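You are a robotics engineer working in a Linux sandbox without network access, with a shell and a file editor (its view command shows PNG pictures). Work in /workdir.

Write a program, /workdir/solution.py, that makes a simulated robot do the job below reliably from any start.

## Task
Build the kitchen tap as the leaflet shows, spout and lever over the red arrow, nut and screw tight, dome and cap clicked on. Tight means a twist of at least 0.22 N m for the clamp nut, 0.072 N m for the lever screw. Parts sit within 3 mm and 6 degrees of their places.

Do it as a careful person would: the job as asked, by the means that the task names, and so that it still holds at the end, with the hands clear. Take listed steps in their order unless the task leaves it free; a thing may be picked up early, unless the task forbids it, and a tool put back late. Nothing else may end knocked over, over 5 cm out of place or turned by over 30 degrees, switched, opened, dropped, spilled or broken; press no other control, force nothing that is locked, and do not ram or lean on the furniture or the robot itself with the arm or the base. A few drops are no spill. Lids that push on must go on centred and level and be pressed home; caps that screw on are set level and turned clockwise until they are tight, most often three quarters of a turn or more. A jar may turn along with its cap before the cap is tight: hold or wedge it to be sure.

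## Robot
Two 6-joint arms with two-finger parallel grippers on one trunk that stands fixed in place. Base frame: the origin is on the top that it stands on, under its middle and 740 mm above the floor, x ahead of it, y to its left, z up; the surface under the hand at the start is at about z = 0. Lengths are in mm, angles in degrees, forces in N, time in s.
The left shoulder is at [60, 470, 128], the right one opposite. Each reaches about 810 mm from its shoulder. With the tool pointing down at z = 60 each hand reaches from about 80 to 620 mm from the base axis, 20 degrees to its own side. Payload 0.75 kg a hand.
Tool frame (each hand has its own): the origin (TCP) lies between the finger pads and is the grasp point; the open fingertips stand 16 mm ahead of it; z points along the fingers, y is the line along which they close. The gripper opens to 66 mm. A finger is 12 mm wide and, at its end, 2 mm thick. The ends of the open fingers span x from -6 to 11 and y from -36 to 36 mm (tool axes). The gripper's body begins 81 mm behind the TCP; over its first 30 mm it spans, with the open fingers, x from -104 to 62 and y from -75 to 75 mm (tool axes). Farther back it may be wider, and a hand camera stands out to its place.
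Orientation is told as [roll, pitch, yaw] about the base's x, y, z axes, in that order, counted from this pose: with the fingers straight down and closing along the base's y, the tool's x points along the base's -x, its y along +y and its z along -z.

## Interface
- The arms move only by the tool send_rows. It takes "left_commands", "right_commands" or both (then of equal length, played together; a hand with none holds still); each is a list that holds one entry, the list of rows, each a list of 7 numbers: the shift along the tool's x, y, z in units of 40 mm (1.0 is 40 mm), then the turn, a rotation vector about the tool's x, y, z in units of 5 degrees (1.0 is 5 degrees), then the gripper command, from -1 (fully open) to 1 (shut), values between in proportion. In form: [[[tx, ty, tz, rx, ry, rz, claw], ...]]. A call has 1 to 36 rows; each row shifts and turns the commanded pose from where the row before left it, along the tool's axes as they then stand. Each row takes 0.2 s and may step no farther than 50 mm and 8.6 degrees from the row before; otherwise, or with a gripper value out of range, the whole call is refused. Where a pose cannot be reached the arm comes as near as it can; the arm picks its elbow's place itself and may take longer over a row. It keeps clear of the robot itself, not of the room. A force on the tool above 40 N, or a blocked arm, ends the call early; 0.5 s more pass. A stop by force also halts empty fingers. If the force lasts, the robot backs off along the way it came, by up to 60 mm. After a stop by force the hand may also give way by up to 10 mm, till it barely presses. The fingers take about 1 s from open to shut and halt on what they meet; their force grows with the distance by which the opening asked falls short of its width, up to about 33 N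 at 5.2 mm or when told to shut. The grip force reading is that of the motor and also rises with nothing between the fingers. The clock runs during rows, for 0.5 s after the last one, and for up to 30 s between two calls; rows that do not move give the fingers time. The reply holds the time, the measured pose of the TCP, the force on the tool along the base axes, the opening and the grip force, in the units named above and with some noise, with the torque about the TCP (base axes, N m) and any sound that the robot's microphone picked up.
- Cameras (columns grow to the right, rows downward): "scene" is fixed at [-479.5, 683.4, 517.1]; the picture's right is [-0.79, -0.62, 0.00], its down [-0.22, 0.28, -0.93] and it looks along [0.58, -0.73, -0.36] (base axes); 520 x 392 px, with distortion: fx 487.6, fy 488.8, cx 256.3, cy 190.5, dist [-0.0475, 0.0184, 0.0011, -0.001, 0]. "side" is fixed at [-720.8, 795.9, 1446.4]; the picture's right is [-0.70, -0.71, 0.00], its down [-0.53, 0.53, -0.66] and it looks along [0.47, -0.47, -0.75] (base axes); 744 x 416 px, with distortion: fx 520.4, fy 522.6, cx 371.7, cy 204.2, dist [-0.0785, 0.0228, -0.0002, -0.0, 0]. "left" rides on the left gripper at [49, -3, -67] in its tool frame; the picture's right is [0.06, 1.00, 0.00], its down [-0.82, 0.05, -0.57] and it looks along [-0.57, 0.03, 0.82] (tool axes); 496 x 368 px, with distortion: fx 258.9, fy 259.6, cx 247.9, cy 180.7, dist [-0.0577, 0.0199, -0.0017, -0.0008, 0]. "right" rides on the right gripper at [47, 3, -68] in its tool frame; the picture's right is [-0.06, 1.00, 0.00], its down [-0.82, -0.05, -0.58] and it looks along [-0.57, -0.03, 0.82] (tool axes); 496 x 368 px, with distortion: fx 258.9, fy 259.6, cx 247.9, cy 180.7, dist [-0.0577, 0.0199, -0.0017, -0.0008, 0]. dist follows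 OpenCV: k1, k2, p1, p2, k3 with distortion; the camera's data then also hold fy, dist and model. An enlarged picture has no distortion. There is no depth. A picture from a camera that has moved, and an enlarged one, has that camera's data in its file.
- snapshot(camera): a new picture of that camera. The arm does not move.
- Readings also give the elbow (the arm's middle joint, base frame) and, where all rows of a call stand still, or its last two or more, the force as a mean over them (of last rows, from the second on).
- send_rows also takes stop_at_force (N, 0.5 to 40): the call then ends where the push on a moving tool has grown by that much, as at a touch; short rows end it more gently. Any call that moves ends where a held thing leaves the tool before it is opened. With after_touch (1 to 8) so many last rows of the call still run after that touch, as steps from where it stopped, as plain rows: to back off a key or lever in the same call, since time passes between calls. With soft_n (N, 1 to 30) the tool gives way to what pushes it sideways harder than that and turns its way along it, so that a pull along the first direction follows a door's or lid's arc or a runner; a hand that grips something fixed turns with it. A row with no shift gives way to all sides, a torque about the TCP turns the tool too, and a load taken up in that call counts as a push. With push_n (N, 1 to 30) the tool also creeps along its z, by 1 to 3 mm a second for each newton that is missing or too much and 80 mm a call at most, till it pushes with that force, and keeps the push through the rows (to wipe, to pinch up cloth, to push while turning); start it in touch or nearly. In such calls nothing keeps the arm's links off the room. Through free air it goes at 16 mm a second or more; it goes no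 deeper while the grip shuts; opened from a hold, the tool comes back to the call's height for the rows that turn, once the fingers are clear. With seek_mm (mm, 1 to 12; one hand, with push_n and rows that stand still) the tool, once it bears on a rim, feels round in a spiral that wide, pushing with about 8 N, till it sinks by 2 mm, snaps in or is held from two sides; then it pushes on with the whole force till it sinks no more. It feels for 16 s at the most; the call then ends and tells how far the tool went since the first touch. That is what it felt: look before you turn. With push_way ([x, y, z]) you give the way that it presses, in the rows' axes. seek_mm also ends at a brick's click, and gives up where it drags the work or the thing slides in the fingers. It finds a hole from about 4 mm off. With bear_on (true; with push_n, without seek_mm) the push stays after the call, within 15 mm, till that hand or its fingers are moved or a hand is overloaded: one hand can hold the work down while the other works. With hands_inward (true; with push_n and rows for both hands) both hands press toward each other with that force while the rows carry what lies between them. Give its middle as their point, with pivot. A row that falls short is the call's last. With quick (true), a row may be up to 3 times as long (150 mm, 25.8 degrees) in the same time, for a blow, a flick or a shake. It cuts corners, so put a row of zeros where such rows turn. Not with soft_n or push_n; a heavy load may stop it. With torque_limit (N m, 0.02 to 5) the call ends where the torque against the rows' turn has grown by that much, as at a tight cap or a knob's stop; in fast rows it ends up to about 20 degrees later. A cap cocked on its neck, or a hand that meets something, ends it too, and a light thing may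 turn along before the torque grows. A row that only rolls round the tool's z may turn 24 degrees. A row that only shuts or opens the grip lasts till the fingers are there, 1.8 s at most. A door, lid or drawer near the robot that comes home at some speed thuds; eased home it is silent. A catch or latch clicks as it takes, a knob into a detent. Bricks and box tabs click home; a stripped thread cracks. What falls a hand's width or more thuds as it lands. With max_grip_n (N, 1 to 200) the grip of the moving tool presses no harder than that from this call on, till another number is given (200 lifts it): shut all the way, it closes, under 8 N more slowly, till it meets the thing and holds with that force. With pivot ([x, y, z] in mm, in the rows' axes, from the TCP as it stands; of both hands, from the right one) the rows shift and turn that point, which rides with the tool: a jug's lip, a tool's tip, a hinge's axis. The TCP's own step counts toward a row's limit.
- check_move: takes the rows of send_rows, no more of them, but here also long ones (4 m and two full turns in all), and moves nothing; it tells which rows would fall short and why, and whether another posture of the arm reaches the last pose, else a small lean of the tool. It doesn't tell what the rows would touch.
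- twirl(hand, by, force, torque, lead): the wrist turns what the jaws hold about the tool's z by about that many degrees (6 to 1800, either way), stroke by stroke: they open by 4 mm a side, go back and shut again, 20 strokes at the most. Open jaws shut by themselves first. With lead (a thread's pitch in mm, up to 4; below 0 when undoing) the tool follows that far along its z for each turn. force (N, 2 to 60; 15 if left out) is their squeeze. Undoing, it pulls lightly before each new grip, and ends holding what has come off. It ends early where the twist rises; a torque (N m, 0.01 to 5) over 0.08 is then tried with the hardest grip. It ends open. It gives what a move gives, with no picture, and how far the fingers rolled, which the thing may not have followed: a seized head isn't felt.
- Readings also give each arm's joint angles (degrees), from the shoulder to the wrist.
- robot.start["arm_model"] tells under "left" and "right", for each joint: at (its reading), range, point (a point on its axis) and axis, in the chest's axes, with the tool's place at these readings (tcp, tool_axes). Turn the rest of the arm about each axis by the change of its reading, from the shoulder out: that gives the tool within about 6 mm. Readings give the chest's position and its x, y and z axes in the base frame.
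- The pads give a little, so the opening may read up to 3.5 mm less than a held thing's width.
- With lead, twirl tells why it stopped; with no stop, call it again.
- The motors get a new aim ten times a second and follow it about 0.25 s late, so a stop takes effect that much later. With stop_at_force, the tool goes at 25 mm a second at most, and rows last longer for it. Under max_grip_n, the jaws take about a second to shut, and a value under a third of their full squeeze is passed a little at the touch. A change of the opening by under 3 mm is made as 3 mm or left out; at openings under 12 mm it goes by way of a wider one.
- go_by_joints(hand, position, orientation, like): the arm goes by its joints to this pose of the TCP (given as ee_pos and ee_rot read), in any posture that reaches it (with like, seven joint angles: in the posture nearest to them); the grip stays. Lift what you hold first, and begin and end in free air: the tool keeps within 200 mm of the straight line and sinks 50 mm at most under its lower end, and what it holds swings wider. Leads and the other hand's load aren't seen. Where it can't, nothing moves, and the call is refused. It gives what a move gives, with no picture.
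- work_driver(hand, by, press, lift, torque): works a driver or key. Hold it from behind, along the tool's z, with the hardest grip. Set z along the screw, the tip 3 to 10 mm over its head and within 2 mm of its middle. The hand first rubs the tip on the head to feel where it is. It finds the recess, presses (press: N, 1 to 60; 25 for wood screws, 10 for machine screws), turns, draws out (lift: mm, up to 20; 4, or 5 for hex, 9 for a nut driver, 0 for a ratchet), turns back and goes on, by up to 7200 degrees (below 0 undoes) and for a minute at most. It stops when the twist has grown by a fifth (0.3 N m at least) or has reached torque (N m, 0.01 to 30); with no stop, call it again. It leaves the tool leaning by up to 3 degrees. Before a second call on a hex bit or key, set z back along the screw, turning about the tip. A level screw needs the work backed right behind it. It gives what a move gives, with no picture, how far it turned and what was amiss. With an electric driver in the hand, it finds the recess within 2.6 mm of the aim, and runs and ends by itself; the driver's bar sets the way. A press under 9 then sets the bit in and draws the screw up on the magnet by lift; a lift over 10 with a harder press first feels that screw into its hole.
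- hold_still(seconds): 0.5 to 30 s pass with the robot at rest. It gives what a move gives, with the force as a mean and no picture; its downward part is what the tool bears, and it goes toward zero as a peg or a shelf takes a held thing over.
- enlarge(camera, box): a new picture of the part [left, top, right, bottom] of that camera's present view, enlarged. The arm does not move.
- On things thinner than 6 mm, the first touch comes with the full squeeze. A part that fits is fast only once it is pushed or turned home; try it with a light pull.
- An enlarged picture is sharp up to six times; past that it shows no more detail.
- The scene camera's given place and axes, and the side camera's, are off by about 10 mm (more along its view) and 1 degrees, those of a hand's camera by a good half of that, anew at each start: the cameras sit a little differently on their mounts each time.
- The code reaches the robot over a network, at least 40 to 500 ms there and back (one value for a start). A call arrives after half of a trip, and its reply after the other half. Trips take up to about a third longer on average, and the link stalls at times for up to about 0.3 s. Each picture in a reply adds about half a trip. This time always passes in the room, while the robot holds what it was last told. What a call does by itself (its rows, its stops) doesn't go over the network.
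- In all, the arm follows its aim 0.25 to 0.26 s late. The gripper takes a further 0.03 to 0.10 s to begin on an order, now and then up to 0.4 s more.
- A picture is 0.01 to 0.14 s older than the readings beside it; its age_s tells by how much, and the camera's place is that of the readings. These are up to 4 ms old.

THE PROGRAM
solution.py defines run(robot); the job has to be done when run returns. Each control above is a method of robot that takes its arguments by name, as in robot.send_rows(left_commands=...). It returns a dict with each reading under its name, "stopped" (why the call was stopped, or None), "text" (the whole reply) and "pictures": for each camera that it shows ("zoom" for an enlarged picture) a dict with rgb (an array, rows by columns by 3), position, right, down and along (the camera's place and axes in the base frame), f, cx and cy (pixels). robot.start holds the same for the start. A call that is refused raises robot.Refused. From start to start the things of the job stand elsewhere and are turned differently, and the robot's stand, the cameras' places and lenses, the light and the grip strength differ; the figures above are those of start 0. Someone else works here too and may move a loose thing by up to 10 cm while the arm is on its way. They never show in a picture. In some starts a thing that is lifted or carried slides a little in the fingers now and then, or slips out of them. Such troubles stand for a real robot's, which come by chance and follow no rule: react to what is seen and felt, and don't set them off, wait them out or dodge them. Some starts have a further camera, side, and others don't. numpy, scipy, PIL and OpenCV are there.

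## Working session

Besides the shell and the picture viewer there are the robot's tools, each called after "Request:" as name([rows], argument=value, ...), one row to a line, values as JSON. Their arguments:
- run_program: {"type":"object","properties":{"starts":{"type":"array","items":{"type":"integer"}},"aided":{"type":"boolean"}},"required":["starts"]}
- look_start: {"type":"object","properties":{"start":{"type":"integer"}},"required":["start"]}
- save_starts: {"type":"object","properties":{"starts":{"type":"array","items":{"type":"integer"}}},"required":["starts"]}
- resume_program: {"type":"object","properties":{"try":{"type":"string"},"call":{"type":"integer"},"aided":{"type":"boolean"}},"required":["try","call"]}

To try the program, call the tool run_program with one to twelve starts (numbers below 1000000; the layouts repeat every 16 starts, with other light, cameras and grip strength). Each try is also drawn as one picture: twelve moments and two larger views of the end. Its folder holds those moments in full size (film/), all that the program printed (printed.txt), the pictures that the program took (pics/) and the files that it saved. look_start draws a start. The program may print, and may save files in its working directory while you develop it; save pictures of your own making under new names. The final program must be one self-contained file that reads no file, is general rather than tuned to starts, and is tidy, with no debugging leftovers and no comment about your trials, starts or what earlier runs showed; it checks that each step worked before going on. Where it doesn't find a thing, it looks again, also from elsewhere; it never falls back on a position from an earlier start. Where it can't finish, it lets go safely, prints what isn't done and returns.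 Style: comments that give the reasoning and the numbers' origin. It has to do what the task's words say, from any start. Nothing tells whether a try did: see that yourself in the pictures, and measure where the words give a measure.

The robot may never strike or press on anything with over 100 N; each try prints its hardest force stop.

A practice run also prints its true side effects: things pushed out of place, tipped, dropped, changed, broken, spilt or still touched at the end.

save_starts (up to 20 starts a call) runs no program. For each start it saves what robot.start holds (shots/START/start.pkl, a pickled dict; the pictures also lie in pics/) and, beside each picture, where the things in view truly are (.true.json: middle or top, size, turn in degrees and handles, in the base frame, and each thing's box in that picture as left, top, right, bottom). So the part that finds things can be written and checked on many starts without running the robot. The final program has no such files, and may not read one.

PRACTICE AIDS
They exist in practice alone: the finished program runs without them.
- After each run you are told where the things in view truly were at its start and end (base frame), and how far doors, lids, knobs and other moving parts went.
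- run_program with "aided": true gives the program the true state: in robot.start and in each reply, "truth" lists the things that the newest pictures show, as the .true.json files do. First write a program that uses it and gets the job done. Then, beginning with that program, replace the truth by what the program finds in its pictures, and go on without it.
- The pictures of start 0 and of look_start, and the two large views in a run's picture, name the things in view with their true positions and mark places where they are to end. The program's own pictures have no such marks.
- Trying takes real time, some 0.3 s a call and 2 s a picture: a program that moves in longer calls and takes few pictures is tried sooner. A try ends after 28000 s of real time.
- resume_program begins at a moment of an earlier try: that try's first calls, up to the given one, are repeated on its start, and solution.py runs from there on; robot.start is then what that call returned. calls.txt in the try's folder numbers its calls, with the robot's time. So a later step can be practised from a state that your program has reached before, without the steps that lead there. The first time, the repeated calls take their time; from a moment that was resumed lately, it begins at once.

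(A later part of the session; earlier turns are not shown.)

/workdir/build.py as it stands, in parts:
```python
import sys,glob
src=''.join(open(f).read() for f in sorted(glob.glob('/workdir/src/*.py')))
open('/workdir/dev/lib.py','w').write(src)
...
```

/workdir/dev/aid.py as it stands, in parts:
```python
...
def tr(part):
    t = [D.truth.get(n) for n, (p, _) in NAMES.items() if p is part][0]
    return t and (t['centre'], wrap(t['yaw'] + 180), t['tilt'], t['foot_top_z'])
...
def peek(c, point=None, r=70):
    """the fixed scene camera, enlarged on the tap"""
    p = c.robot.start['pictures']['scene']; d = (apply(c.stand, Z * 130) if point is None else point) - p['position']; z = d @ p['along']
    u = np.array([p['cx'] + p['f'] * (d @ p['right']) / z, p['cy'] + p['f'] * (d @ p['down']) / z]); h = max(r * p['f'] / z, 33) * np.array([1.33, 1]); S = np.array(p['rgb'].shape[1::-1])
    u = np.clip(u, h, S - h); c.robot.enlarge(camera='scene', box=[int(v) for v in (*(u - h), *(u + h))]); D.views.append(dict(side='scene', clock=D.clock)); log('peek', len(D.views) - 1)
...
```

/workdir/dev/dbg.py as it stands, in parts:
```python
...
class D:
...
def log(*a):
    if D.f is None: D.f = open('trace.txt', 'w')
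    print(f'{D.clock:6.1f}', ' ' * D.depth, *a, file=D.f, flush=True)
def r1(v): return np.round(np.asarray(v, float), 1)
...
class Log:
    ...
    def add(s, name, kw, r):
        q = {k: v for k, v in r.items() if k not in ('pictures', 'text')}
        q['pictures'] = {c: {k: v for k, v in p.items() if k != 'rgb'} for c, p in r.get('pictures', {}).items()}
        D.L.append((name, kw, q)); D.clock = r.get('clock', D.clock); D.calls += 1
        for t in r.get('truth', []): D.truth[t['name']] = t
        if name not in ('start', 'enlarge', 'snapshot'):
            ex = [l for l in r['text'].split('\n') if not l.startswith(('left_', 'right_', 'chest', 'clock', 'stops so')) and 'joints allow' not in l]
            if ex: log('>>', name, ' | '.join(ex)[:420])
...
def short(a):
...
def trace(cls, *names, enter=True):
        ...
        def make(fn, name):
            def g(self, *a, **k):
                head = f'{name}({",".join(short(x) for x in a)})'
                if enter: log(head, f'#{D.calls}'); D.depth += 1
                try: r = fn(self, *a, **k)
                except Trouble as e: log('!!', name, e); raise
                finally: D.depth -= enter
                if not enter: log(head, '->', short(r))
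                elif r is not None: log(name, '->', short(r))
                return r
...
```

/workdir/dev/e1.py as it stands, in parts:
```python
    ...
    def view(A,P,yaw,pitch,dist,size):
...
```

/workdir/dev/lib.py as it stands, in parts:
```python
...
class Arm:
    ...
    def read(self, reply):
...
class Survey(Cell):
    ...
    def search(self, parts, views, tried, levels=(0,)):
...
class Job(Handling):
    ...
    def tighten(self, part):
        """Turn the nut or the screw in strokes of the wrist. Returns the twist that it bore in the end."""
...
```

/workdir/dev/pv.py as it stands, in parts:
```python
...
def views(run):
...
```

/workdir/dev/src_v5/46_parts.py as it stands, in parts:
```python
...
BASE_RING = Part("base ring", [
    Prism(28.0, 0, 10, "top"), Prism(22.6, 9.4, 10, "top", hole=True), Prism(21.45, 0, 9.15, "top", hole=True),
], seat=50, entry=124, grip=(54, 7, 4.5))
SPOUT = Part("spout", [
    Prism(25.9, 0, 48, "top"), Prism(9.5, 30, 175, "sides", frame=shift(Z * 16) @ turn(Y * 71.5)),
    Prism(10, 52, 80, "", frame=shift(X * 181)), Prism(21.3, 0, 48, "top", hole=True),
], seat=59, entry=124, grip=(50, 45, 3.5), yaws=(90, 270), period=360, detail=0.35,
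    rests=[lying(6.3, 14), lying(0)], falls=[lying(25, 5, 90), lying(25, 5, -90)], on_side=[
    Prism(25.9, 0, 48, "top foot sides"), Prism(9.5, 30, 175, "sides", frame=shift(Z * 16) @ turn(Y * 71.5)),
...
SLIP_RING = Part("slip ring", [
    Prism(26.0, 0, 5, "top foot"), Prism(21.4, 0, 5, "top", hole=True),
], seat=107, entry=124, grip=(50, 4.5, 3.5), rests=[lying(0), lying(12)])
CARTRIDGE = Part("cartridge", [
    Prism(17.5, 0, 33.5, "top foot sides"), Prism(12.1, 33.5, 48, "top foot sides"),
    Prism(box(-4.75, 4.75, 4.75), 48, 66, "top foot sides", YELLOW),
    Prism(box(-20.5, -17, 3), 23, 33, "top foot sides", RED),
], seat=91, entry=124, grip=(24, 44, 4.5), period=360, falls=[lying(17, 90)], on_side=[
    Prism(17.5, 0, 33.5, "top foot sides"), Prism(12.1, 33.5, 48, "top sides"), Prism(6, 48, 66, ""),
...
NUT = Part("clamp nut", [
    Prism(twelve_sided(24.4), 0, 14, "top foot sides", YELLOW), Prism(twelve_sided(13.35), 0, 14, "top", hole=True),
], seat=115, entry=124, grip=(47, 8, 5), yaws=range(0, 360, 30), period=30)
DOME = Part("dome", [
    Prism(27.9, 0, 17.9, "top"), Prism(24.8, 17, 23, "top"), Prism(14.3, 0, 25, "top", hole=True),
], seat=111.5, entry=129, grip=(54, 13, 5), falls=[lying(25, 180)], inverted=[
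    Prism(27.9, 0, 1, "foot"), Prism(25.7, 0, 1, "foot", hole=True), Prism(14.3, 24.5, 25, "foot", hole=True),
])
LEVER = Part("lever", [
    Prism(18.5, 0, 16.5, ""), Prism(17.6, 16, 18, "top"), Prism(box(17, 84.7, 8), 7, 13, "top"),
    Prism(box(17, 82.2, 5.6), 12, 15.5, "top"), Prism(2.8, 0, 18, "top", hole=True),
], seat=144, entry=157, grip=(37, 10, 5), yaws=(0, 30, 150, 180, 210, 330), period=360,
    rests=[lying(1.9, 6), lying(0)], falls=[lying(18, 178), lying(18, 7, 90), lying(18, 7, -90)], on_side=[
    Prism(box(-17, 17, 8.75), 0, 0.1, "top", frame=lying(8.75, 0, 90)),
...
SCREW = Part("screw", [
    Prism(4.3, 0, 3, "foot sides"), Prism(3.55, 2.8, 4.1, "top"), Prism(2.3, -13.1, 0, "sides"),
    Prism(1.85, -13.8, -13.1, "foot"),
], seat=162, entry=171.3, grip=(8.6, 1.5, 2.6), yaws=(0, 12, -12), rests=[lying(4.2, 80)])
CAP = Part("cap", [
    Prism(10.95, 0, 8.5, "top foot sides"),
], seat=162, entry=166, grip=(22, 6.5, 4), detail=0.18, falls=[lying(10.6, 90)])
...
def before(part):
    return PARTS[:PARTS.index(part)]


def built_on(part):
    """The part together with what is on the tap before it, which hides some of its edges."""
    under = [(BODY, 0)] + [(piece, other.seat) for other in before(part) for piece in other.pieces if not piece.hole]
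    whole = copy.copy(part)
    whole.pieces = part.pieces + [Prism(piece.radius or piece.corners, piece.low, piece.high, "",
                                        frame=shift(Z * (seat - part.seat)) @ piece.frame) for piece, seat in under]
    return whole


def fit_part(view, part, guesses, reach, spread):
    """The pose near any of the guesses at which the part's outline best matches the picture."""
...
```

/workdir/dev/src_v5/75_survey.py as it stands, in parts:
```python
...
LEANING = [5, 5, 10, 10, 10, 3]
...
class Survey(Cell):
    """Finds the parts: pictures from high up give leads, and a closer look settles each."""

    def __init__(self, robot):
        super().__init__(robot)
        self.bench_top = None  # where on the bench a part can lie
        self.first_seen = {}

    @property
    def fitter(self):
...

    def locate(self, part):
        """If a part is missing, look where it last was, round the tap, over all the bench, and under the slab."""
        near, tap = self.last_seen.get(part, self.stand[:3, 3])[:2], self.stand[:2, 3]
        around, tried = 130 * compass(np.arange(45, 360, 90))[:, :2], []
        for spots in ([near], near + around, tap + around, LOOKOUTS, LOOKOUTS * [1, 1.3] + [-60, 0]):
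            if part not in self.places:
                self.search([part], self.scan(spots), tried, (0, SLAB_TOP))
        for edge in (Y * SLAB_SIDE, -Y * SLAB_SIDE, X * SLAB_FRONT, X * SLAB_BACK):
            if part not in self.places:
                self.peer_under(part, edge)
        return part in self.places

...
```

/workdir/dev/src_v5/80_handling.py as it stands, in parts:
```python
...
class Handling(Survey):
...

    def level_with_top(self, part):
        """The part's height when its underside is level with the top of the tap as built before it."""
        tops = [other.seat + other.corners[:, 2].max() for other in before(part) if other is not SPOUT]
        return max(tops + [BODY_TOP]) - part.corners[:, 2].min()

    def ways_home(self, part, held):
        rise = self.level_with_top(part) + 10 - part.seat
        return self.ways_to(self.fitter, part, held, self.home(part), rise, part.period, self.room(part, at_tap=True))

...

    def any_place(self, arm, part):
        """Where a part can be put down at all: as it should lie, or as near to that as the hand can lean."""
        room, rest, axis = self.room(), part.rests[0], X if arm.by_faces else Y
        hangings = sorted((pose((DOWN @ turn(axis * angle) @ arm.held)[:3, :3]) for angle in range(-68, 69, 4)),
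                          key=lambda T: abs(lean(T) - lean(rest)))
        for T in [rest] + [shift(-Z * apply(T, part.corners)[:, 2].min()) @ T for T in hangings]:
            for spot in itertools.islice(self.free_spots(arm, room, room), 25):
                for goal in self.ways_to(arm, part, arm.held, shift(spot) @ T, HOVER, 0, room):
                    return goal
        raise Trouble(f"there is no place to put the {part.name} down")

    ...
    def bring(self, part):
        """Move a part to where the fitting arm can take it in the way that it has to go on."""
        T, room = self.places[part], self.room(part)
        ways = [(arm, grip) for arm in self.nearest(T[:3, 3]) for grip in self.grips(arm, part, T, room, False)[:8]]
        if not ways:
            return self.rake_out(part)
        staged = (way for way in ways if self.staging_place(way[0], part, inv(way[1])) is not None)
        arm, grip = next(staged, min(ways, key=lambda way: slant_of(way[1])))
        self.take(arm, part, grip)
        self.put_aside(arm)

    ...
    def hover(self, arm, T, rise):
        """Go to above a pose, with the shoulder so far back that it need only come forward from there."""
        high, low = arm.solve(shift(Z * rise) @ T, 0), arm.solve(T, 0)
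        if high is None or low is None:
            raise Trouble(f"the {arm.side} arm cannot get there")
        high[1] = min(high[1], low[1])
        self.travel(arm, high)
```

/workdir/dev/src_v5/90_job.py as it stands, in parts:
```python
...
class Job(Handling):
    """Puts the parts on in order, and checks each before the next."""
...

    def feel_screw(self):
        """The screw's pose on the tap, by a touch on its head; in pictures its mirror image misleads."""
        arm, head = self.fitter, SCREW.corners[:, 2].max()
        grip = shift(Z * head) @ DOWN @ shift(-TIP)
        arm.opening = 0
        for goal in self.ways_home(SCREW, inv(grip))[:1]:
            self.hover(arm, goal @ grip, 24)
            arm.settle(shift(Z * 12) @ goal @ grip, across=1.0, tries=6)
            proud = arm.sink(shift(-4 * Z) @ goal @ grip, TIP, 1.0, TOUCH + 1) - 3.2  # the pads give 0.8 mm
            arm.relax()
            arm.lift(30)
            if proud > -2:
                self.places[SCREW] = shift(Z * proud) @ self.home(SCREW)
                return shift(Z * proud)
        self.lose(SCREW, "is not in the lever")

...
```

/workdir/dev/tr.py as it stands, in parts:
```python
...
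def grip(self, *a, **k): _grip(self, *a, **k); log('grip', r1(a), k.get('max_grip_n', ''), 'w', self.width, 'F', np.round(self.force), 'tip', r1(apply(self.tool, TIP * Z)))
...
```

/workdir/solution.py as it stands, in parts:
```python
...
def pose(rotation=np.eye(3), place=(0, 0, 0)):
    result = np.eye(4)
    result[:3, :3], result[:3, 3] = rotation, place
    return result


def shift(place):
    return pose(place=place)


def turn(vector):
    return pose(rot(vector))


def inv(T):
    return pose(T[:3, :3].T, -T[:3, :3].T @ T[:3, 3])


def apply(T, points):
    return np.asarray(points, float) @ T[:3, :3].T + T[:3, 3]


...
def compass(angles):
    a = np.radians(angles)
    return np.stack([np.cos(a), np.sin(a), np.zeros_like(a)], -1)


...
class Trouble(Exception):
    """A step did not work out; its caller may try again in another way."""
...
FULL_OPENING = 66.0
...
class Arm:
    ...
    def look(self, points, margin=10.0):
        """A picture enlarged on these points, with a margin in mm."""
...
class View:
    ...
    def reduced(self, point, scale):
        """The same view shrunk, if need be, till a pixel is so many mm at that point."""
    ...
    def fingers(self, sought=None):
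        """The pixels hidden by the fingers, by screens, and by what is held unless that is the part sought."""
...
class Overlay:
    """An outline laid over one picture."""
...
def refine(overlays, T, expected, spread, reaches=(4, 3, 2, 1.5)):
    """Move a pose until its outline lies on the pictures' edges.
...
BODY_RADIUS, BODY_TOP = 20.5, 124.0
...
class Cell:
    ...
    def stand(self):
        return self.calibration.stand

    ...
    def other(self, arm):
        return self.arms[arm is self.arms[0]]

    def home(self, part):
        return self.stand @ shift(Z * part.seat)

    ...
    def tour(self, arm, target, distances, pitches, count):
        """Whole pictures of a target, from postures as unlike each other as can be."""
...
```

Request:
resume_program(try="069_start261", call=799, aided=true)

```text
start 261: the program crashed; ended at 984 s after 1 calls; force stops 0; side effects: tap screw is still touched; picture: runs/075_start261/film.png
truly, at the start (base frame, mm): base ring middle [145.0, 248.0, 5.0], turned -130.0 degrees; tap spout middle [409.0, 275.0, 43.0], turned -77.0 degrees; slip ring middle [265.0, 270.0, 15.0], turned -90.0 degrees; tap cartridge middle [255.0, -250.0, 33.0], turned -59.0 degrees; tap lever middle [383.0, -240.0, 7.0], turned 83.0 degrees; clamp nut middle [446.0, -4.0, 7.0], turned 159.0 degrees; dome cover middle [195.0, -57.0, 12.0], turned 98.0 degrees; lever screw middle [237.0, -166.0, 3.0], turned 173.0 degrees; lever cap middle [204.0, -339.0, 5.0], turned -2.0 degrees; cross screwdriver middle [459.0, -234.0, 106.0], turned 92.0 degrees; leaflet middle [638.0, 114.0, 133.0], turned -97.0 degrees
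truly, at the end (base frame, mm): base ring middle [330.0, 11.0, 55.0], turned -160.0 degrees; tap spout middle [331.0, 93.0, 102.0], turned -90.0 degrees; slip ring middle [330.0, 10.0, 109.0], turned -138.0 degrees; tap cartridge middle [330.0, 9.0, 124.0], turned -94.0 degrees; tap lever middle [332.0, 43.0, 151.0], turned -94.0 degrees; dome cover middle [330.0, 10.0, 124.0], turned 58.0 degrees; lever screw middle [330.0, 11.0, 166.0], turned -97.0 degrees; lever cap middle [204.0, -339.0, 5.0], turned -2.0 degrees; cross screwdriver middle [459.0, -234.0, 106.0], turned 92.0 degrees; leaflet middle [638.0, 114.0, 133.0], turned -97.0 degrees
983.9 None [326.7, 10.0, 185.7] [1.8, -1.4, 160.8] [6.6, -10.0, 11.2] 7.9
tap lever [332.0, 43.0, 151.0] -94.0 4 [138.0, 164.0]
lever screw [330.0, 11.0, 166.0] -97.0 6 [156.0, 176.0]
probe only
```

```bash
cd /workdir && cp dev/clean_v5.py.txt solution.py; grep -n -A14 "tighten(screw)" runs/049_start228/trace.txt | grep -v " \. \[" | cut -c1-150; for r in runs/049_start22[4-9] runs/041_start13[0-4]; do awk '/tighten\(screw/{f=1} f&&/pic |grip \[0/{print; n++} n>=2{exit}' $r/trace.txt | cut -c1-140; done
```

```text
817: 938.2  tighten(screw) #782
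818- 938.2   straddle(screw,[274.7   8.1 180.8] h-74.6 l180.0) #782
822- 946.1    settle True 3 [ 0.  -0.9  0.5] [-0.2  0.1 -0.1]
827- 949.1    sink 171.0 n 4 miss [0.1 1.  0.2] [-0.4 -0.3  0.2] F [ 2. -4.  4.]
828- 955.1    poise 165.0 n 8 miss [-0.2  0.2 -0.6] [-0.6 -0.3  0.2] F [ 1. -2.  1.]
829- 955.1   pic 171 ([280.0, 10.0, 162.0], 45.0, 0, [153.0, 171.0])
830- 957.0   grip [0.] 25 w 8.0 F [-1.  1. -0.] tip [274.8   7.9 165.6]
831- 961.7   roll 306.7 q6 -139.3 tw 0.01 tip [ -0.1   0.5 164.9] F [ 3. -9.  5.] w 8.0
 878.2   pic 160 ([230.0, 60.0, 162.0], 64.0, 0, [153.0, 171.0])
 880.1   grip [0.] 25 w 7.7 F [ 2. -2.  2.] tip [231.   60.4 167.3]
 926.0   pic 160 ([330.0, 60.0, 162.0], 66.0, 0, [153.0, 171.0])
 927.9   grip [0.] 25 w 7.8 F [ 4. -5.  3.] tip [331.8  61.  163.2]
1162.5   pic 173 ([330.0, 60.0, 162.0], 122.0, 0, [153.0, 171.0])
1164.7   grip [0.] 25 w 8.1 F [ 1. -2.  2.] tip [329.2  62.9 165.6]
1183.1   pic 161 ([280.0, 10.0, 162.0], -75.0, 0, [153.0, 171.0])
1185.5   grip [0.] 25 w 7.8 F [ 3. -4.  2.] tip [279.6  11.4 167.5]
 955.1   pic 171 ([280.0, 10.0, 162.0], 45.0, 0, [153.0, 171.0])
 957.0   grip [0.] 25 w 8.0 F [-1.  1. -0.] tip [274.8   7.9 165.6]
1238.0   pic 213 ([330.0, 10.0, 162.0], 33.0, 0, [153.0, 171.0])
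1240.0   grip [0.] 25 w 7.9 F [ 1. -2.  1.] tip [330.2  14.3 165. ]
1003.6   pic 165 ([330.0, 60.0, 162.0], 36.0, 0, [153.0, 171.0])
1005.5   grip [0.] 25 w 7.7 F [ 4. -5.  4.] tip [330.1  63.5 168.1]
1806.6   pic 231 ([280.0, 10.0, 162.0], -77.0, 0, [153.0, 171.0])
1809.2   grip [0.] 25 w 7.9 F [ 1. -5.  4.] tip [280.2  11.4 166.5]
1022.2   pic 160 ([280.0, 10.0, 162.0], 56.0, 0, [153.0, 171.0])
1024.3   grip [0.] 25 w 8.0 F [ 2. -4.  3.] tip [274.8   8.9 164.1]
1040.7   pic 167 ([330.0, 60.0, 162.0], 51.0, 0, [153.0, 171.0])
1042.5   grip [0.] 25 w 8.0 F [ 1. -2.  1.] tip [322.8  61.4 166.4]
```

```bash
cd /workdir; cat > dev/fs2.py <<'EOF'
import re,glob,sys,numpy as np
R=[]
for f in sorted(glob.glob('runs/0[3-9]*/trace.txt')):
    if len(sys.argv)>1 and not any(a in f for a in sys.argv[1:]): continue
    L=open(f).read().split('\n'); on=False
    for l in L:
        if 'tighten(screw)' in l: on=True; k=0; z0=z1=None
        if 'tighten ->' in l or '!! tighten' in l: on=False
        if not on: continue
        m=re.search(r'poise ([\d.]+) n (\d+) miss \[(.*?)\].*F \[(.*?)\]',l)
        if m: tz=float(m[1]); z0=tz-float(m[3].split()[2]); F0=float(m[4].split()[1])
        m=re.search(r'grip \[0.\] \d+ w ([\d.]+) F \[(.*?)\] tip \[(.*?)\]',l)
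        if m: z1=float(m[3].split()[2]); F1=float(m[2].split()[1])
        m=re.search(r' roll [\d.]+ q6.*tip \[(.*?)\] F \[(.*?)\] w ([\d.]+)',l)
        if m and z0 and z1: R.append((k,z0-tz,z1-z0,float(m[1].split()[2])-z1,F0,F1,float(m[3]))); k+=1; z0=z1=None
R=np.array(R); print(len(R))
for lo,hi in ((-9,-2.5),(-2.5,-1.5),(-1.5,-.5),(-.5,.5),(.5,1.5),(1.5,9)):
    s=R[(R[:,2]>=lo)&(R[:,2]<hi)]
    if len(s): print(lo,hi,len(s),'rise in roll mean %.1f max %.1f  >1.5: %d  lost %d'%(s[:,3].mean(),s[:,3].max(),(s[:,3]>1.5).sum(),(s[:,6]<5).sum()))
np.set_printoptions(precision=1,suppress=True); s=R[R[:,0]==0]; print(s[np.argsort(s[:,2])][:,1:])
EOF
python3 dev/fs2.py
```

```text
316
-9 -2.5 3 rise in roll mean -0.5 max -0.4  >1.5: 0  lost 0
-2.5 -1.5 10 rise in roll mean -0.3 max 0.9  >1.5: 0  lost 0
-1.5 -0.5 17 rise in roll mean 0.3 max 4.3  >1.5: 3  lost 3
-0.5 0.5 265 rise in roll mean -0.1 max 4.2  >1.5: 12  lost 19
0.5 1.5 14 rise in roll mean 0.0 max 2.4  >1.5: 1  lost 3
1.5 9 7 rise in roll mean 0.0 max 2.2  >1.5: 2  lost 2
[[ 1.5 -3.9 -0.4 -2.  -5.   7.8]
 [-0.7 -2.2 -0.7 -4.  -2.   8. ]
 [ 0.1 -2.  -0.7 -6.  -2.   7.8]
 [ 0.2 -2.   0.9 -5.  -6.   7.9]
 [-0.1 -1.7 -0.7  2.  -4.   8. ]
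 [-0.6 -1.3 -0.1 -7.  -7.   7.9]
 [ 0.5 -0.9 -0.5 -6.  -5.   7.6]
 [-0.2 -0.5 -0.8 -5.  -2.   7.8]
 [ 0.6 -0.3 -0.2 -3.  -4.   7.6]
 [-0.1 -0.2 -0.6 -7.  -4.   8. ]
 [ 0.8 -0.1  1.1 -3.  -2.   0. ]
 [-0.2 -0.1  0.1  5.   4.   7.8]
 [ 0.8 -0.1 -0.4 -6.  -3.   7.8]
 [ 0.6 -0.1 -0.3 -4.  -4.   7.4]
 [-0.7 -0.  -0.5 -5.  -3.   8. ]
 [ 0.8 -0.  -0.5 -6.  -5.   7.5]
 [ 0.4 -0.  -0.3 -6.  -0.   7.5]
 [ 0.4  0.  -0.3 -4.  -2.   7.4]
 [ 0.8  0.   1.2  6.   2.   0. ]
 [ 0.6  0.  -0.2 -7.  -5.   7.7]
 [ 0.1  0.  -0.4 -5.  -2.   8.1]
 [ 0.   0.  -0.9 -7.  -7.   7.8]
 [-0.3  0.  -0.6 -5.  -6.   7.5]
 [ 0.7  0.  -0.2 -6.  -5.   7.7]
 [ 0.6  0.  -0.7 -2.   1.   8. ]
 [-0.3  0.   1.6 -5.  -1.   0. ]
 [ 0.1  0.  -0.2 -5.  -4.   7.9]
 [ 0.5  0.  -0.2 -6.  -0.   7.8]
 [ 0.1  0.  -0.2 -9.  -2.   7.9]
 [ 0.3  0.1 -0.4 -6.   0.   7.5]
 [ 0.6  0.1 -0.2  0.   2.   7.5]
 [ 0.3  0.1 -0.7 -4.  -3.   7.3]
 [ 0.5  0.1 -0.7 -5.  -4.   7.6]
 [-1.9  0.2  0.6 -8.  -5.   7.9]
 [-0.5  0.3 -0.2 -6.  -2.   7.6]
 [ 0.1  1.5 -1.6  5.   3.   7.8]
 [-0.4  1.8 -0.8 -6.   6.   8. ]]
```

```bash
cd /workdir && grep -n "level_with_top" src/*.py dev/{dbg,aid,tr,x5}.py && python3 - <<'EOF'
import re
def sub(p,old,new,n=1):
    p='/workdir/src/'+p; s=open(p).read(); assert s.count(old)>=1,(p,old); open(p,'w').write(s.replace(old,new))
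sub('80_handling.py','''    def level_with_top(self, part):
        """The part's height when its underside is level with the top of the tap as built before it."""
        tops = [other.seat + other.corners[:, 2].max() for other in before(part) if other is not SPOUT]
        return max(tops + [BODY_TOP]) - part.corners[:, 2].min()

''','')
sub('80_handling.py','self.level_with_top','level_with_top'); sub('90_job.py','self.level_with_top','level_with_top')
sub('46_parts.py','''def built_on(part):''','''def level_with_top(part):
    """The part's height when its underside is level with the top of the tap as built before it."""
    tops = [other.seat + other.corners[:, 2].max() for other in before(part) if other is not SPOUT]
    return max(tops + [BODY_TOP]) - part.corners[:, 2].min()


def built_on(part):''')
s=open('/workdir/src/46_parts.py').read()
s+='''

def fit_askew(views, part, home):
    """The pose of a part that has dropped onto the tap and hangs there, by all of these pictures together."""
    top = shift(Z * (part.entry - part.seat)) @ home
    guesses = [top @ shift((compass(way) - Z) * tilt / 6) @ turn(compass(way + 90) * tilt)  # it slides as it tips
               for tilt in (10, 20, 30, 40) for way in range(0, 360, 20)]
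    overlays = [Overlay(v, v.camera, part.outline, v.fingers()) for v in (view.reduced(top[:3, 3], 0.5) for view in views)]
    starts = [fit_part(view, part, guesses, 12, LEANING).pose for view in views]
    return max((refine(overlays, T, T, LEANING) for T in starts), key=worth)
'''
open('/workdir/src/46_parts.py','w').write(s)
sub('75_survey.py','''    def locate(self, part):
        """If a part is missing, look where it last was, round the tap, over all the bench, and under the slab."""
        near, tap = self.last_seen.get(part, self.stand[:3, 3])[:2], self.stand[:2, 3]
''','''    def peer_at_tap(self, part):
        """Look from several sides whether a part that was lost over the tap hangs on its top."""
        arm, top = self.fitter, apply(self.stand, Z * part.entry)
        arm.opening = FULL_OPENING
        if views := [arm.look(top + part.mark / 2, 45) for _ in self.tour(arm, top, (200,), (-10, 5), 3)]:
            fit = fit_askew(views, part, self.home(part))
            if fit.share > 0.55 and fit.pose[2, 3] > part.seat + 2:  # any lower, it is the part beneath
                self.places[part] = fit.pose

    def locate(self, part):
        """If a part is missing, look where it last was, round the tap, over all the bench, and under the slab."""
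        near, tap = self.last_seen.get(part, self.stand[:3, 3])[:2], self.stand[:2, 3]
        if part in self.first_seen.keys() - self.places.keys() and math.dist(near, tap) < 50:
            self.peer_at_tap(part)
''')
EOF
cat > dev/x15.py <<'EOF'
trace(Job, 'peer_at_tap', 'rake_out', 'any_place', 'feel_screw')
_fa = fit_askew
def fit_askew(views, part, home):
    D.quiet += 1
    try: f = _fa(views, part, home)
    finally: D.quiet -= 1
    for v in views: D.views[v.index]['fits'] = [(part.name, f.pose, f.share, f.count)]
    log('ASKEW', [v.index for v in views], part.name, short(f), 'true', tr(part)); return f
_po = Job.put_on
D.dropped = set()
def put_on(c, part):
    if not hasattr(D, 'rng'): D.rng = np.random.default_rng(int(abs(c.robot.start['pictures']['scene']['position'][0]) * 1000))
    if part in D.dropped or D.rng.random() > CHANCE.get(part, 0):
        D.dropped.add(part); return _po(c, part)
    D.dropped.add(part); arm = c.fitter
    goals = c.ways_home(part, arm.held); off = compass(D.rng.uniform(0, 360)) * D.rng.uniform(0, 4)
    c.hover(arm, shift(off + Z * (level_with_top(part) - 10 - part.seat)) @ goals[0] @ inv(arm.held), 24)
    at = (arm.tool @ arm.held)[:3, 3] - c.stand[:3, 3]
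    arm.grip(part.span + 12, rest=8); arm.slipped = True
    peek(c)
    log('DROP', part.name, 'from', r1(at), tr(part), f'#{D.calls}')
    raise Trouble(f'test: let go of the {part.name}')
Job.put_on = put_on
CHANCE = {BASE_RING: .6, SPOUT: .3, SLIP_RING: .6, CARTRIDGE: .4, NUT: .7, DOME: .8, LEVER: .7, SCREW: .7, CAP: 1}
EOF
grep -n "LEANING =\|LYING =" src/*.py; python3 build.py dbg.py aid.py tr.py x5.py x15.py && python3 -c "import ast;ast.parse(open('/workdir/solution.py').read())"
```

```text
src/80_handling.py:107:    def level_with_top(self, part):
src/80_handling.py:113:        rise = self.level_with_top(part) + 10 - part.seat
src/90_job.py:52:        arm, top, foot = self.fitter, self.level_with_top(part), Z * part.corners[:, 2].min()
src/90_job.py:208:                above = max(self.level_with_top(part) - height, self.places[part][2, 3]) - part.seat
src/75_survey.py:5:LYING = [0.7, 0.7, 10, 10, 10, 1.5]  # how far a part on the bench may be from a guess: degrees, then mm
src/75_survey.py:6:LEANING = [5, 5, 10, 10, 10, 3]
```

Request:
run_program(starts=[0,1,2,3,5,7,8,9,12,13], aided=true)

```text
start 0: the program ran to its end; ended at 1915 s after 1619 calls; force stops 3, the hardest at 40 N; side effects: none; picture: runs/076_start0/film.png
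truly, at the start (base frame, mm): base ring middle [141.0, 1.0, 5.0], turned -170.0 degrees; tap spout middle [290.0, 313.0, 43.0], turned -90.0 degrees; slip ring middle [165.0, 322.0, 15.0], turned -89.0 degrees; tap cartridge middle [228.0, -172.0, 33.0], turned -131.0 degrees; tap lever middle [315.0, -24.0, 7.0], turned -67.0 degrees; clamp nut middle [339.0, 98.0, 7.0], turned 77.0 degrees; dome cover middle [39.0, -275.0, 12.0], turned 120.0 degrees; lever screw middle [152.0, 98.0, 4.0], turned -6.0 degrees; lever cap middle [241.0, -255.0, 5.0], turned 145.0 degrees; cross screwdriver middle [359.0, -184.0, 106.0], turned 92.0 degrees; leaflet middle [508.0, 70.0, 133.0], turned -84.0 degrees
truly, at the end (base frame, mm): base ring middle [230.0, 60.0, 55.0], turned -99.0 degrees; tap spout middle [231.0, 144.0, 101.0], turned -91.0 degrees; slip ring middle [230.0, 61.0, 109.0], turned -58.0 degrees; tap cartridge middle [230.0, 58.0, 124.0], turned -89.0 degrees; tap lever middle [68.0, 2.0, 7.0], turned -98.0 degrees; clamp nut middle [230.0, 60.0, 122.0], turned 47.0 degrees; dome cover middle [230.0, 60.0, 124.0], turned -34.0 degrees; lever screw middle [230.0, 60.0, 157.0], turned -103.0 degrees; lever cap middle [230.0, 63.0, 171.0], turned 163.0 degrees; cross screwdriver middle [359.0, -184.0, 106.0], turned 92.0 degrees
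On the way: test: let go of the base ring (1x); test: let go of the dome (1x); the dome is not on the tap (1x); test: let go of the screw (1x); the screw is not in the lever (1x); test: let go of the cap (1x); the cap is not on the tap (1x); the cap has turned (1x); the cap does not go home (8x); stopped in row 2 (left hand): the force on the tool passed its limit at 40 N (the readings are from after the stop) (3x)
Not done: the cap does not go home; the cap is not fitted

start 1: the program ran to its end; ended at 2495 s after 2319 calls; force stops 2, the hardest at 54 N; side effects: tap slip ring is still touched; picture: runs/076_start1/film.png
truly, at the start (base frame, mm): base ring middle [449.0, 60.0, 5.0], turned -21.0 degrees; tap spout middle [414.0, 252.0, 28.0], turned 42.0 degrees; slip ring middle [265.0, 320.0, 15.0], turned -90.0 degrees; tap cartridge middle [244.0, -265.0, 33.0], turned 59.0 degrees; tap lever middle [430.0, -74.0, 7.0], turned 36.0 degrees; clamp nut middle [355.0, -299.0, 7.0], turned -101.0 degrees; dome cover middle [86.0, -201.0, 12.0], turned 132.0 degrees; lever screw middle [198.0, -181.0, 3.0], turned -96.0 degrees; lever cap middle [319.0, -86.0, 5.0], turned -43.0 degrees; cross screwdriver middle [459.0, -184.0, 106.0], turned 92.0 degrees; leaflet middle [651.0, 108.0, 133.0], turned -91.0 degrees
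truly, at the end (base frame, mm): base ring middle [330.0, 60.0, 55.0], turned -84.0 degrees; tap spout middle [329.0, 144.0, 101.0], turned -90.0 degrees; slip ring middle [318.0, 448.0, 307.0], turned -5.0 degrees; tap cartridge middle [244.0, -265.0, 33.0], turned 59.0 degrees; tap lever middle [437.0, -58.0, 7.0], turned 31.0 degrees; clamp nut middle [355.0, -299.0, 7.0], turned -101.0 degrees; dome cover middle [86.0, -201.0, 12.0], turned 132.0 degrees; lever screw middle [198.0, -181.0, 3.0], turned -96.0 degrees; lever cap middle [319.0, -86.0, 5.0], turned -43.0 degrees; cross screwdriver middle [459.0, -184.0, 106.0], turned 92.0 degrees
On the way: test: let go of the base ring (1x); test: let go of the spout (1x); the spout is not on the tap (1x); test: let go of the slip ring (1x); the slip ring is not on the tap (1x); the slip ring is nowhere to be seen (9x); stopped in row 2 (left hand): the force on the tool passed its limit at 40 N (the readings are from after the stop) (1x); stopped in row 2 (left hand): the force on the tool passed its limit at 54 N (the readings are from after the stop) (1x)
Not done: the slip ring is nowhere to be seen; the slip ring is not fitted; the cartridge is not fitted; the clamp nut is not fitted; the dome is not fitted; the lever is not fitted; the screw is not fitted; the cap is not fitted

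start 2: the program ran to its end; ended at 2947 s after 2715 calls; force stops 6, the hardest at 40 N; side effects: none; picture: runs/076_start2/film.png
truly, at the start (base frame, mm): base ring middle [159.0, 105.0, 5.0], turned 6.0 degrees; tap spout middle [444.0, 126.0, 28.0], turned -96.0 degrees; slip ring middle [265.0, 320.0, 15.0], turned -90.0 degrees; tap cartridge middle [409.0, -65.0, 33.0], turned 70.0 degrees; tap lever middle [295.0, -122.0, 7.0], turned 66.0 degrees; clamp nut middle [383.0, -225.0, 7.0], turned 61.0 degrees; dome cover middle [211.0, -181.0, 12.0], turned -175.0 degrees; lever screw middle [300.0, 176.0, 4.0], turned 25.0 degrees; lever cap middle [455.0, -282.0, 5.0], turned 128.0 degrees; cross screwdriver middle [459.0, -185.0, 106.0], turned 92.0 degrees; leaflet middle [625.0, 129.0, 133.0], turned -84.0 degrees
truly, at the end (base frame, mm): base ring middle [330.0, 60.0, 55.0], turned -125.0 degrees; tap spout middle [329.0, 144.0, 101.0], turned -89.0 degrees; slip ring middle [330.0, 60.0, 109.0], turned -45.0 degrees; tap cartridge middle [341.0, 47.0, 141.0], turned -118.0 degrees; tap lever middle [295.0, -122.0, 7.0], turned 66.0 degrees; clamp nut middle [383.0, -225.0, 7.0], turned 61.0 degrees; dome cover middle [211.0, -181.0, 12.0], turned -175.0 degrees; lever screw middle [200.0, 15.0, 3.0], turned 37.0 degrees; lever cap middle [455.0, -282.0, 5.0], turned 128.0 degrees; cross screwdriver middle [459.0, -185.0, 106.0], turned 92.0 degrees
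On the way: the base ring is not where it was (1x); test: let go of the base ring (1x); the base ring does not go home (1x); the base ring is not on the tap (1x); the spout has turned (1x); test: let go of the cartridge (1x); the cartridge is not on the tap (1x); the cartridge is nowhere to be seen (9x); stopped in row 2 (left hand): the force on the tool passed its limit at 40 N (the readings are from after the stop) (3x); stopped in row 1 (left hand): the force on the tool passed its limit at 40 N (the readings are from after the stop) (3x)
Not done: the cartridge is nowhere to be seen; the cartridge is not fitted; the clamp nut is not fitted; the dome is not fitted; the lever is not fitted; the screw is not fitted; the cap is not fitted

start 3: the program ran to its end; ended at 858 s after 640 calls; force stops 8, the hardest at 40 N; side effects: none; picture: runs/076_start3/film.png
truly, at the start (base frame, mm): base ring middle [215.0, -122.0, 5.0], turned -74.0 degrees; tap spout middle [373.0, 119.0, 28.0], turned 158.0 degrees; slip ring middle [215.0, 270.0, 15.0], turned -90.0 degrees; tap cartridge middle [496.0, -186.0, 33.0], turned -130.0 degrees; tap lever middle [361.0, -100.0, 7.0], turned -176.0 degrees; clamp nut middle [261.0, -264.0, 7.0], turned -49.0 degrees; dome cover middle [159.0, -267.0, 12.0], turned 29.0 degrees; lever screw middle [459.0, -76.0, 3.0], turned -22.0 degrees; lever cap middle [173.0, -32.0, 5.0], turned -104.0 degrees; cross screwdriver middle [409.0, -235.0, 106.0], turned 92.0 degrees; leaflet middle [606.0, 102.0, 133.0], turned -91.0 degrees
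truly, at the end (base frame, mm): base ring middle [279.0, 10.0, 55.0], turned 121.0 degrees; tap spout middle [381.0, 103.0, 19.0], turned -88.0 degrees; slip ring middle [215.0, 270.0, 15.0], turned -90.0 degrees; tap cartridge middle [496.0, -186.0, 33.0], turned -130.0 degrees; tap lever middle [361.0, -100.0, 7.0], turned -176.0 degrees; clamp nut middle [261.0, -264.0, 7.0], turned -49.0 degrees; dome cover middle [159.0, -267.0, 12.0], turned 29.0 degrees; lever screw middle [459.0, -76.0, 3.0], turned -22.0 degrees; lever cap middle [173.0, -32.0, 5.0], turned -104.0 degrees; cross screwdriver middle [409.0, -235.0, 106.0], turned 92.0 degrees
On the way: test: let go of the spout (1x); the spout does not go home (5x); the spout is not on the tap (1x); the fingers do not get down round the spout (4x); stopped in row 1 (left hand): the force on the tool passed its limit at 40 N (the readings are from after the stop) (3x); stopped in row 2 (left hand): the force on the tool passed its limit at 40 N (the readings are from after the stop) (5x)
Not done: the fingers do not get down round the spout; the spout is not fitted; the slip ring is not fitted; the cartridge is not fitted; the clamp nut is not fitted; the dome is not fitted; the lever is not fitted; the screw is not fitted; the cap is not fitted

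start 5: the program ran to its end; ended at 3732 s after 3201 calls; force stops 8, the hardest at 40 N; side effects: none; picture: runs/076_start5/film.png
truly, at the start (base frame, mm): base ring middle [145.0, 248.0, 5.0], turned -130.0 degrees; tap spout middle [409.0, 275.0, 43.0], turned -77.0 degrees; slip ring middle [265.0, 270.0, 15.0], turned -90.0 degrees; tap cartridge middle [255.0, -250.0, 33.0], turned -59.0 degrees; tap lever middle [383.0, -240.0, 7.0], turned 83.0 degrees; clamp nut middle [446.0, -4.0, 7.0], turned 159.0 degrees; dome cover middle [195.0, -57.0, 12.0], turned 98.0 degrees; lever cap middle [204.0, -339.0, 5.0], turned -2.0 degrees; cross screwdriver middle [459.0, -234.0, 106.0], turned 92.0 degrees; leaflet middle [638.0, 114.0, 133.0], turned -97.0 degrees
truly, at the end (base frame, mm): base ring middle [330.0, 10.0, 55.0], turned -104.0 degrees; tap spout middle [329.0, 93.0, 102.0], turned -89.0 degrees; slip ring middle [331.0, 10.0, 109.0], turned -43.0 degrees; tap cartridge middle [330.0, 9.0, 124.0], turned -89.0 degrees; tap lever middle [329.0, 44.0, 151.0], turned -89.0 degrees; clamp nut middle [330.0, 10.0, 122.0], turned -105.0 degrees; dome cover middle [330.0, 10.0, 124.0], turned 58.0 degrees; lever cap middle [204.0, -339.0, 5.0], turned -2.0 degrees; cross screwdriver middle [459.0, -234.0, 106.0], turned 92.0 degrees
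On the way: test: let go of the base ring (1x); the base ring does not go home (4x); the base ring is not on the tap (1x); the spout has turned (1x); test: let go of the lever (1x); the lever is not on the tap (1x); test: let go of the screw (1x); the fingers slid off the screw (16x); the screw is not between the fingers (4x); the screw is not in the lever (1x); the screw is nowhere to be seen (5x); stopped in row 2 (left hand): the force on the tool passed its limit at 40 N (the readings are from after the stop) (4x); stopped in row 1 (left hand): the force on the tool passed its limit at 40 N (the readings are from after the stop) (4x)
Not done: the screw is nowhere to be seen; the screw is not fitted; the cap is not fitted

start 7: the program ran to its end; ended at 4973 s after 3908 calls; force stops 8, the hardest at 40 N; side effects: none; picture: runs/076_start7/film.png
truly, at the start (base frame, mm): base ring middle [422.0, 100.0, 5.0], turned 107.0 degrees; tap spout middle [340.0, 263.0, 43.0], turned -90.0 degrees; slip ring middle [215.0, 270.0, 15.0], turned -90.0 degrees; tap cartridge middle [117.0, -25.0, 33.0], turned -177.0 degrees; tap lever middle [497.0, -147.0, 7.0], turned 73.0 degrees; clamp nut middle [276.0, -249.0, 7.0], turned 71.0 degrees; dome cover middle [145.0, -238.0, 12.0], turned -166.0 degrees; lever screw middle [429.0, -336.0, 3.0], turned 94.0 degrees; lever cap middle [399.0, -21.0, 5.0], turned 118.0 degrees; cross screwdriver middle [409.0, -235.0, 106.0], turned 92.0 degrees; leaflet middle [588.0, 155.0, 133.0], turned -86.0 degrees
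truly, at the end (base frame, mm): base ring middle [280.0, 9.0, 55.0], turned -68.0 degrees; tap spout middle [279.0, 94.0, 101.0], turned -89.0 degrees; slip ring middle [280.0, 10.0, 109.0], turned -44.0 degrees; tap cartridge middle [280.0, 8.0, 124.0], turned -89.0 degrees; tap lever middle [279.0, 43.0, 151.0], turned -89.0 degrees; dome cover middle [280.0, 10.0, 124.0], turned 18.0 degrees; lever screw middle [275.0, 13.0, 166.0], turned 106.0 degrees; lever cap middle [399.0, -21.0, 5.0], turned 118.0 degrees; cross screwdriver middle [409.0, -235.0, 106.0], turned 92.0 degrees
On the way: the spout has turned (1x); test: let go of the spout (1x); the spout does not go home (3x); the spout is not on the tap (1x); the clamp nut is not between the fingers (1x); test: let go of the clamp nut (1x); test: let go of the dome (1x); the dome is not on the tap (1x); test: let go of the lever (1x); the lever is not on the tap (1x); test: let go of the screw (1x); the screw is not in the lever (1x); the screw is nowhere to be seen (9x); stopped in row 2 (left hand): the force on the tool passed its limit at 40 N (the readings are from after the stop) (4x); stopped in row 1 (left hand): the force on the tool passed its limit at 40 N (the readings are from after the stop) (4x)
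Not done: the screw is nowhere to be seen; the screw is not fitted; the cap is not fitted

start 8: the program ran to its end; ended at 2346 s after 2015 calls; force stops 2, the hardest at 40 N; side effects: none; picture: runs/076_start8/film.png
truly, at the start (base frame, mm): base ring middle [185.0, 371.0, 5.0], turned -116.0 degrees; tap spout middle [333.0, 209.0, 28.0], turned 90.0 degrees; slip ring middle [215.0, 270.0, 15.0], turned -90.0 degrees; tap cartridge middle [161.0, 48.0, 33.0], turned 1.0 degrees; tap lever middle [264.0, -418.0, 7.0], turned 121.0 degrees; clamp nut middle [282.0, -297.0, 7.0], turned -177.0 degrees; dome cover middle [118.0, -218.0, 12.0], turned -14.0 degrees; lever screw middle [276.0, -121.0, 3.0], turned -121.0 degrees; lever cap middle [222.0, -132.0, 5.0], turned 86.0 degrees; cross screwdriver middle [409.0, -234.0, 106.0], turned 92.0 degrees; leaflet middle [577.0, 125.0, 133.0], turned -81.0 degrees
truly, at the end (base frame, mm): base ring middle [481.0, 35.0, 28.0], turned 129.0 degrees; tap spout middle [333.0, 210.0, 28.0], turned 90.0 degrees; slip ring middle [215.0, 270.0, 15.0], turned -90.0 degrees; tap cartridge middle [161.0, 48.0, 33.0], turned 1.0 degrees; tap lever middle [264.0, -418.0, 7.0], turned 121.0 degrees; clamp nut middle [282.0, -297.0, 7.0], turned -177.0 degrees; dome cover middle [118.0, -218.0, 12.0], turned -14.0 degrees; lever screw middle [276.0, -121.0, 3.0], turned -121.0 degrees; lever cap middle [222.0, -132.0, 5.0], turned 86.0 degrees; cross screwdriver middle [409.0, -234.0, 106.0], turned 92.0 degrees
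On the way: test: let go of the base ring (1x); the base ring is not on the tap (1x); the base ring is nowhere to be seen (9x); stopped in row 1 (left hand): the force on the tool passed its limit at 40 N (the readings are from after the stop) (2x)
Not done: the base ring is nowhere to be seen; the base ring is not fitted; the spout is not fitted; the slip ring is not fitted; the cartridge is not fitted; the clamp nut is not fitted; the dome is not fitted; the lever is not fitted; the screw is not fitted; the cap is not fitted

start 9: the program ran to its end; ended at 3910 s after 3301 calls; force stops 0; side effects: none; picture: runs/076_start9/film.png
truly, at the start (base frame, mm): base ring middle [292.0, 344.0, 5.0], turned -173.0 degrees; tap spout middle [343.0, 174.0, 28.0], turned 99.0 degrees; slip ring middle [210.0, 318.0, 15.0], turned -96.0 degrees; tap cartridge middle [132.0, 116.0, 33.0], turned 13.0 degrees; tap lever middle [260.0, -263.0, 7.0], turned 161.0 degrees; clamp nut middle [175.0, -65.0, 7.0], turned -102.0 degrees; dome cover middle [155.0, -220.0, 12.0], turned 180.0 degrees; lever screw middle [113.0, 9.0, 3.0], turned -95.0 degrees; lever cap middle [493.0, -64.0, 5.0], turned -9.0 degrees; cross screwdriver middle [409.0, -185.0, 106.0], turned 92.0 degrees; leaflet middle [550.0, 299.0, 133.0], turned -81.0 degrees
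truly, at the end (base frame, mm): base ring middle [280.0, 59.0, 55.0], turned -53.0 degrees; tap spout middle [331.0, 126.0, 101.0], turned -128.0 degrees; slip ring middle [280.0, 61.0, 109.0], turned 2.0 degrees; tap cartridge middle [280.0, 59.0, 124.0], turned -87.0 degrees; tap lever middle [278.0, 93.0, 151.0], turned -87.0 degrees; clamp nut middle [280.0, 60.0, 122.0], turned -163.0 degrees; dome cover middle [280.0, 60.0, 124.0], turned -144.0 degrees; lever screw middle [284.0, 85.0, 163.0], turned 1.0 degrees; lever cap middle [493.0, -64.0, 5.0], turned -9.0 degrees; cross screwdriver middle [409.0, -185.0, 106.0], turned 92.0 degrees; leaflet middle [550.0, 299.0, 133.0], turned -81.0 degrees
On the way: the spout has turned (1x); test: let go of the clamp nut (1x); the clamp nut is not on the tap (1x); test: let go of the dome (1x); the dome is not on the tap (1x); the dome is nowhere to be seen (1x); test: let go of the lever (1x); the lever is not on the tap (1x); the lever is not where it was (1x); test: let go of the screw (1x); the screw is not in the lever (1x); the screw is nowhere to be seen (8x); the screw is not where it was (1x)
Not done: the screw is nowhere to be seen; the screw is not fitted; the cap is not fitted

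start 12: the program ran to its end; ended at 4036 s after 3437 calls; force stops 0; side effects: none; picture: runs/076_start12/film.png
truly, at the start (base frame, mm): base ring middle [155.0, 192.0, 5.0], turned 0.0 degrees; tap spout middle [340.0, 263.0, 43.0], turned -90.0 degrees; slip ring middle [215.0, 270.0, 15.0], turned -90.0 degrees; tap cartridge middle [426.0, 117.0, 33.0], turned 22.0 degrees; tap lever middle [397.0, -16.0, 7.0], turned 29.0 degrees; clamp nut middle [366.0, -356.0, 7.0], turned -152.0 degrees; dome cover middle [217.0, -118.0, 12.0], turned 3.0 degrees; lever screw middle [195.0, -7.0, 3.0], turned 70.0 degrees; lever cap middle [345.0, -255.0, 5.0], turned -147.0 degrees; cross screwdriver middle [409.0, -234.0, 106.0], turned 92.0 degrees; leaflet middle [596.0, 130.0, 133.0], turned -83.0 degrees
truly, at the end (base frame, mm): base ring middle [280.0, 10.0, 55.0], turned -137.0 degrees; tap spout middle [280.0, 94.0, 101.0], turned -90.0 degrees; slip ring middle [280.0, 11.0, 109.0], turned 152.0 degrees; tap cartridge middle [280.0, 8.0, 124.0], turned -86.0 degrees; tap lever middle [278.0, 43.0, 151.0], turned -86.0 degrees; clamp nut middle [280.0, 10.0, 122.0], turned -12.0 degrees; dome cover middle [280.0, 10.0, 124.0], turned 49.0 degrees; lever screw middle [284.0, 32.0, 163.0], turned -176.0 degrees; lever cap middle [345.0, -255.0, 5.0], turned -147.0 degrees; cross screwdriver middle [409.0, -234.0, 106.0], turned 92.0 degrees
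On the way: the spout has turned (1x); test: let go of the dome (1x); the dome is not on the tap (1x); test: let go of the lever (1x); the lever is not on the tap (1x); test: let go of the screw (1x); the screw is not in the lever (1x); the screw is nowhere to be seen (9x)
Not done: the screw is nowhere to be seen; the screw is not fitted; the cap is not fitted

start 13: the program ran to its end; ended at 3698 s after 2745 calls; force stops 5, the hardest at 40 N; side effects: none; picture: runs/076_start13/film.png
truly, at the start (base frame, mm): base ring middle [297.0, 250.0, 5.0], turned 124.0 degrees; tap spout middle [400.0, 134.0, 28.0], turned 97.0 degrees; slip ring middle [215.0, 270.0, 15.0], turned -90.0 degrees; tap cartridge middle [483.0, -234.0, 33.0], turned 167.0 degrees; tap lever middle [298.0, -121.0, 9.0], turned 133.0 degrees; clamp nut middle [513.0, -104.0, 7.0], turned -47.0 degrees; dome cover middle [168.0, -186.0, 12.0], turned 150.0 degrees; lever screw middle [190.0, 36.0, 3.0], turned -28.0 degrees; lever cap middle [224.0, -369.0, 5.0], turned -132.0 degrees; cross screwdriver middle [409.0, -235.0, 106.0], turned 92.0 degrees; leaflet middle [580.0, 179.0, 133.0], turned -97.0 degrees
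truly, at the end (base frame, mm): base ring middle [280.0, 10.0, 55.0], turned 10.0 degrees; tap spout middle [281.0, 94.0, 101.0], turned -90.0 degrees; slip ring middle [279.0, 10.0, 109.0], turned -51.0 degrees; tap cartridge middle [280.0, 9.0, 124.0], turned -90.0 degrees; tap lever middle [298.0, -121.0, 9.0], turned 133.0 degrees; clamp nut middle [280.0, 10.0, 122.0], turned 106.0 degrees; dome cover middle [278.0, 10.0, 130.0], turned 78.0 degrees; lever screw middle [190.0, 36.0, 3.0], turned -28.0 degrees; lever cap middle [224.0, -369.0, 5.0], turned -132.0 degrees; cross screwdriver middle [409.0, -235.0, 106.0], turned 92.0 degrees; leaflet middle [580.0, 179.0, 133.0], turned -97.0 degrees
On the way: test: let go of the base ring (1x); the base ring does not go home (1x); the base ring is not on the tap (1x); the spout has turned (1x); test: let go of the slip ring (1x); the cartridge is not in the fingers (1x); the clamp nut slipped out of the fingers (1x); test: let go of the dome (1x); the dome is not on the tap (1x); the dome is nowhere to be seen (9x); stopped in row 2 (left hand): the force on the tool passed its limit at 40 N (the readings are from after the stop) (3x); stopped in row 1 (left hand): the force on the tool passed its limit at 40 N (the readings are from after the stop) (2x)
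Not done: the dome is nowhere to be seen; the dome is not fitted; the lever is not fitted; the screw is not fitted; the cap is not fitted
```

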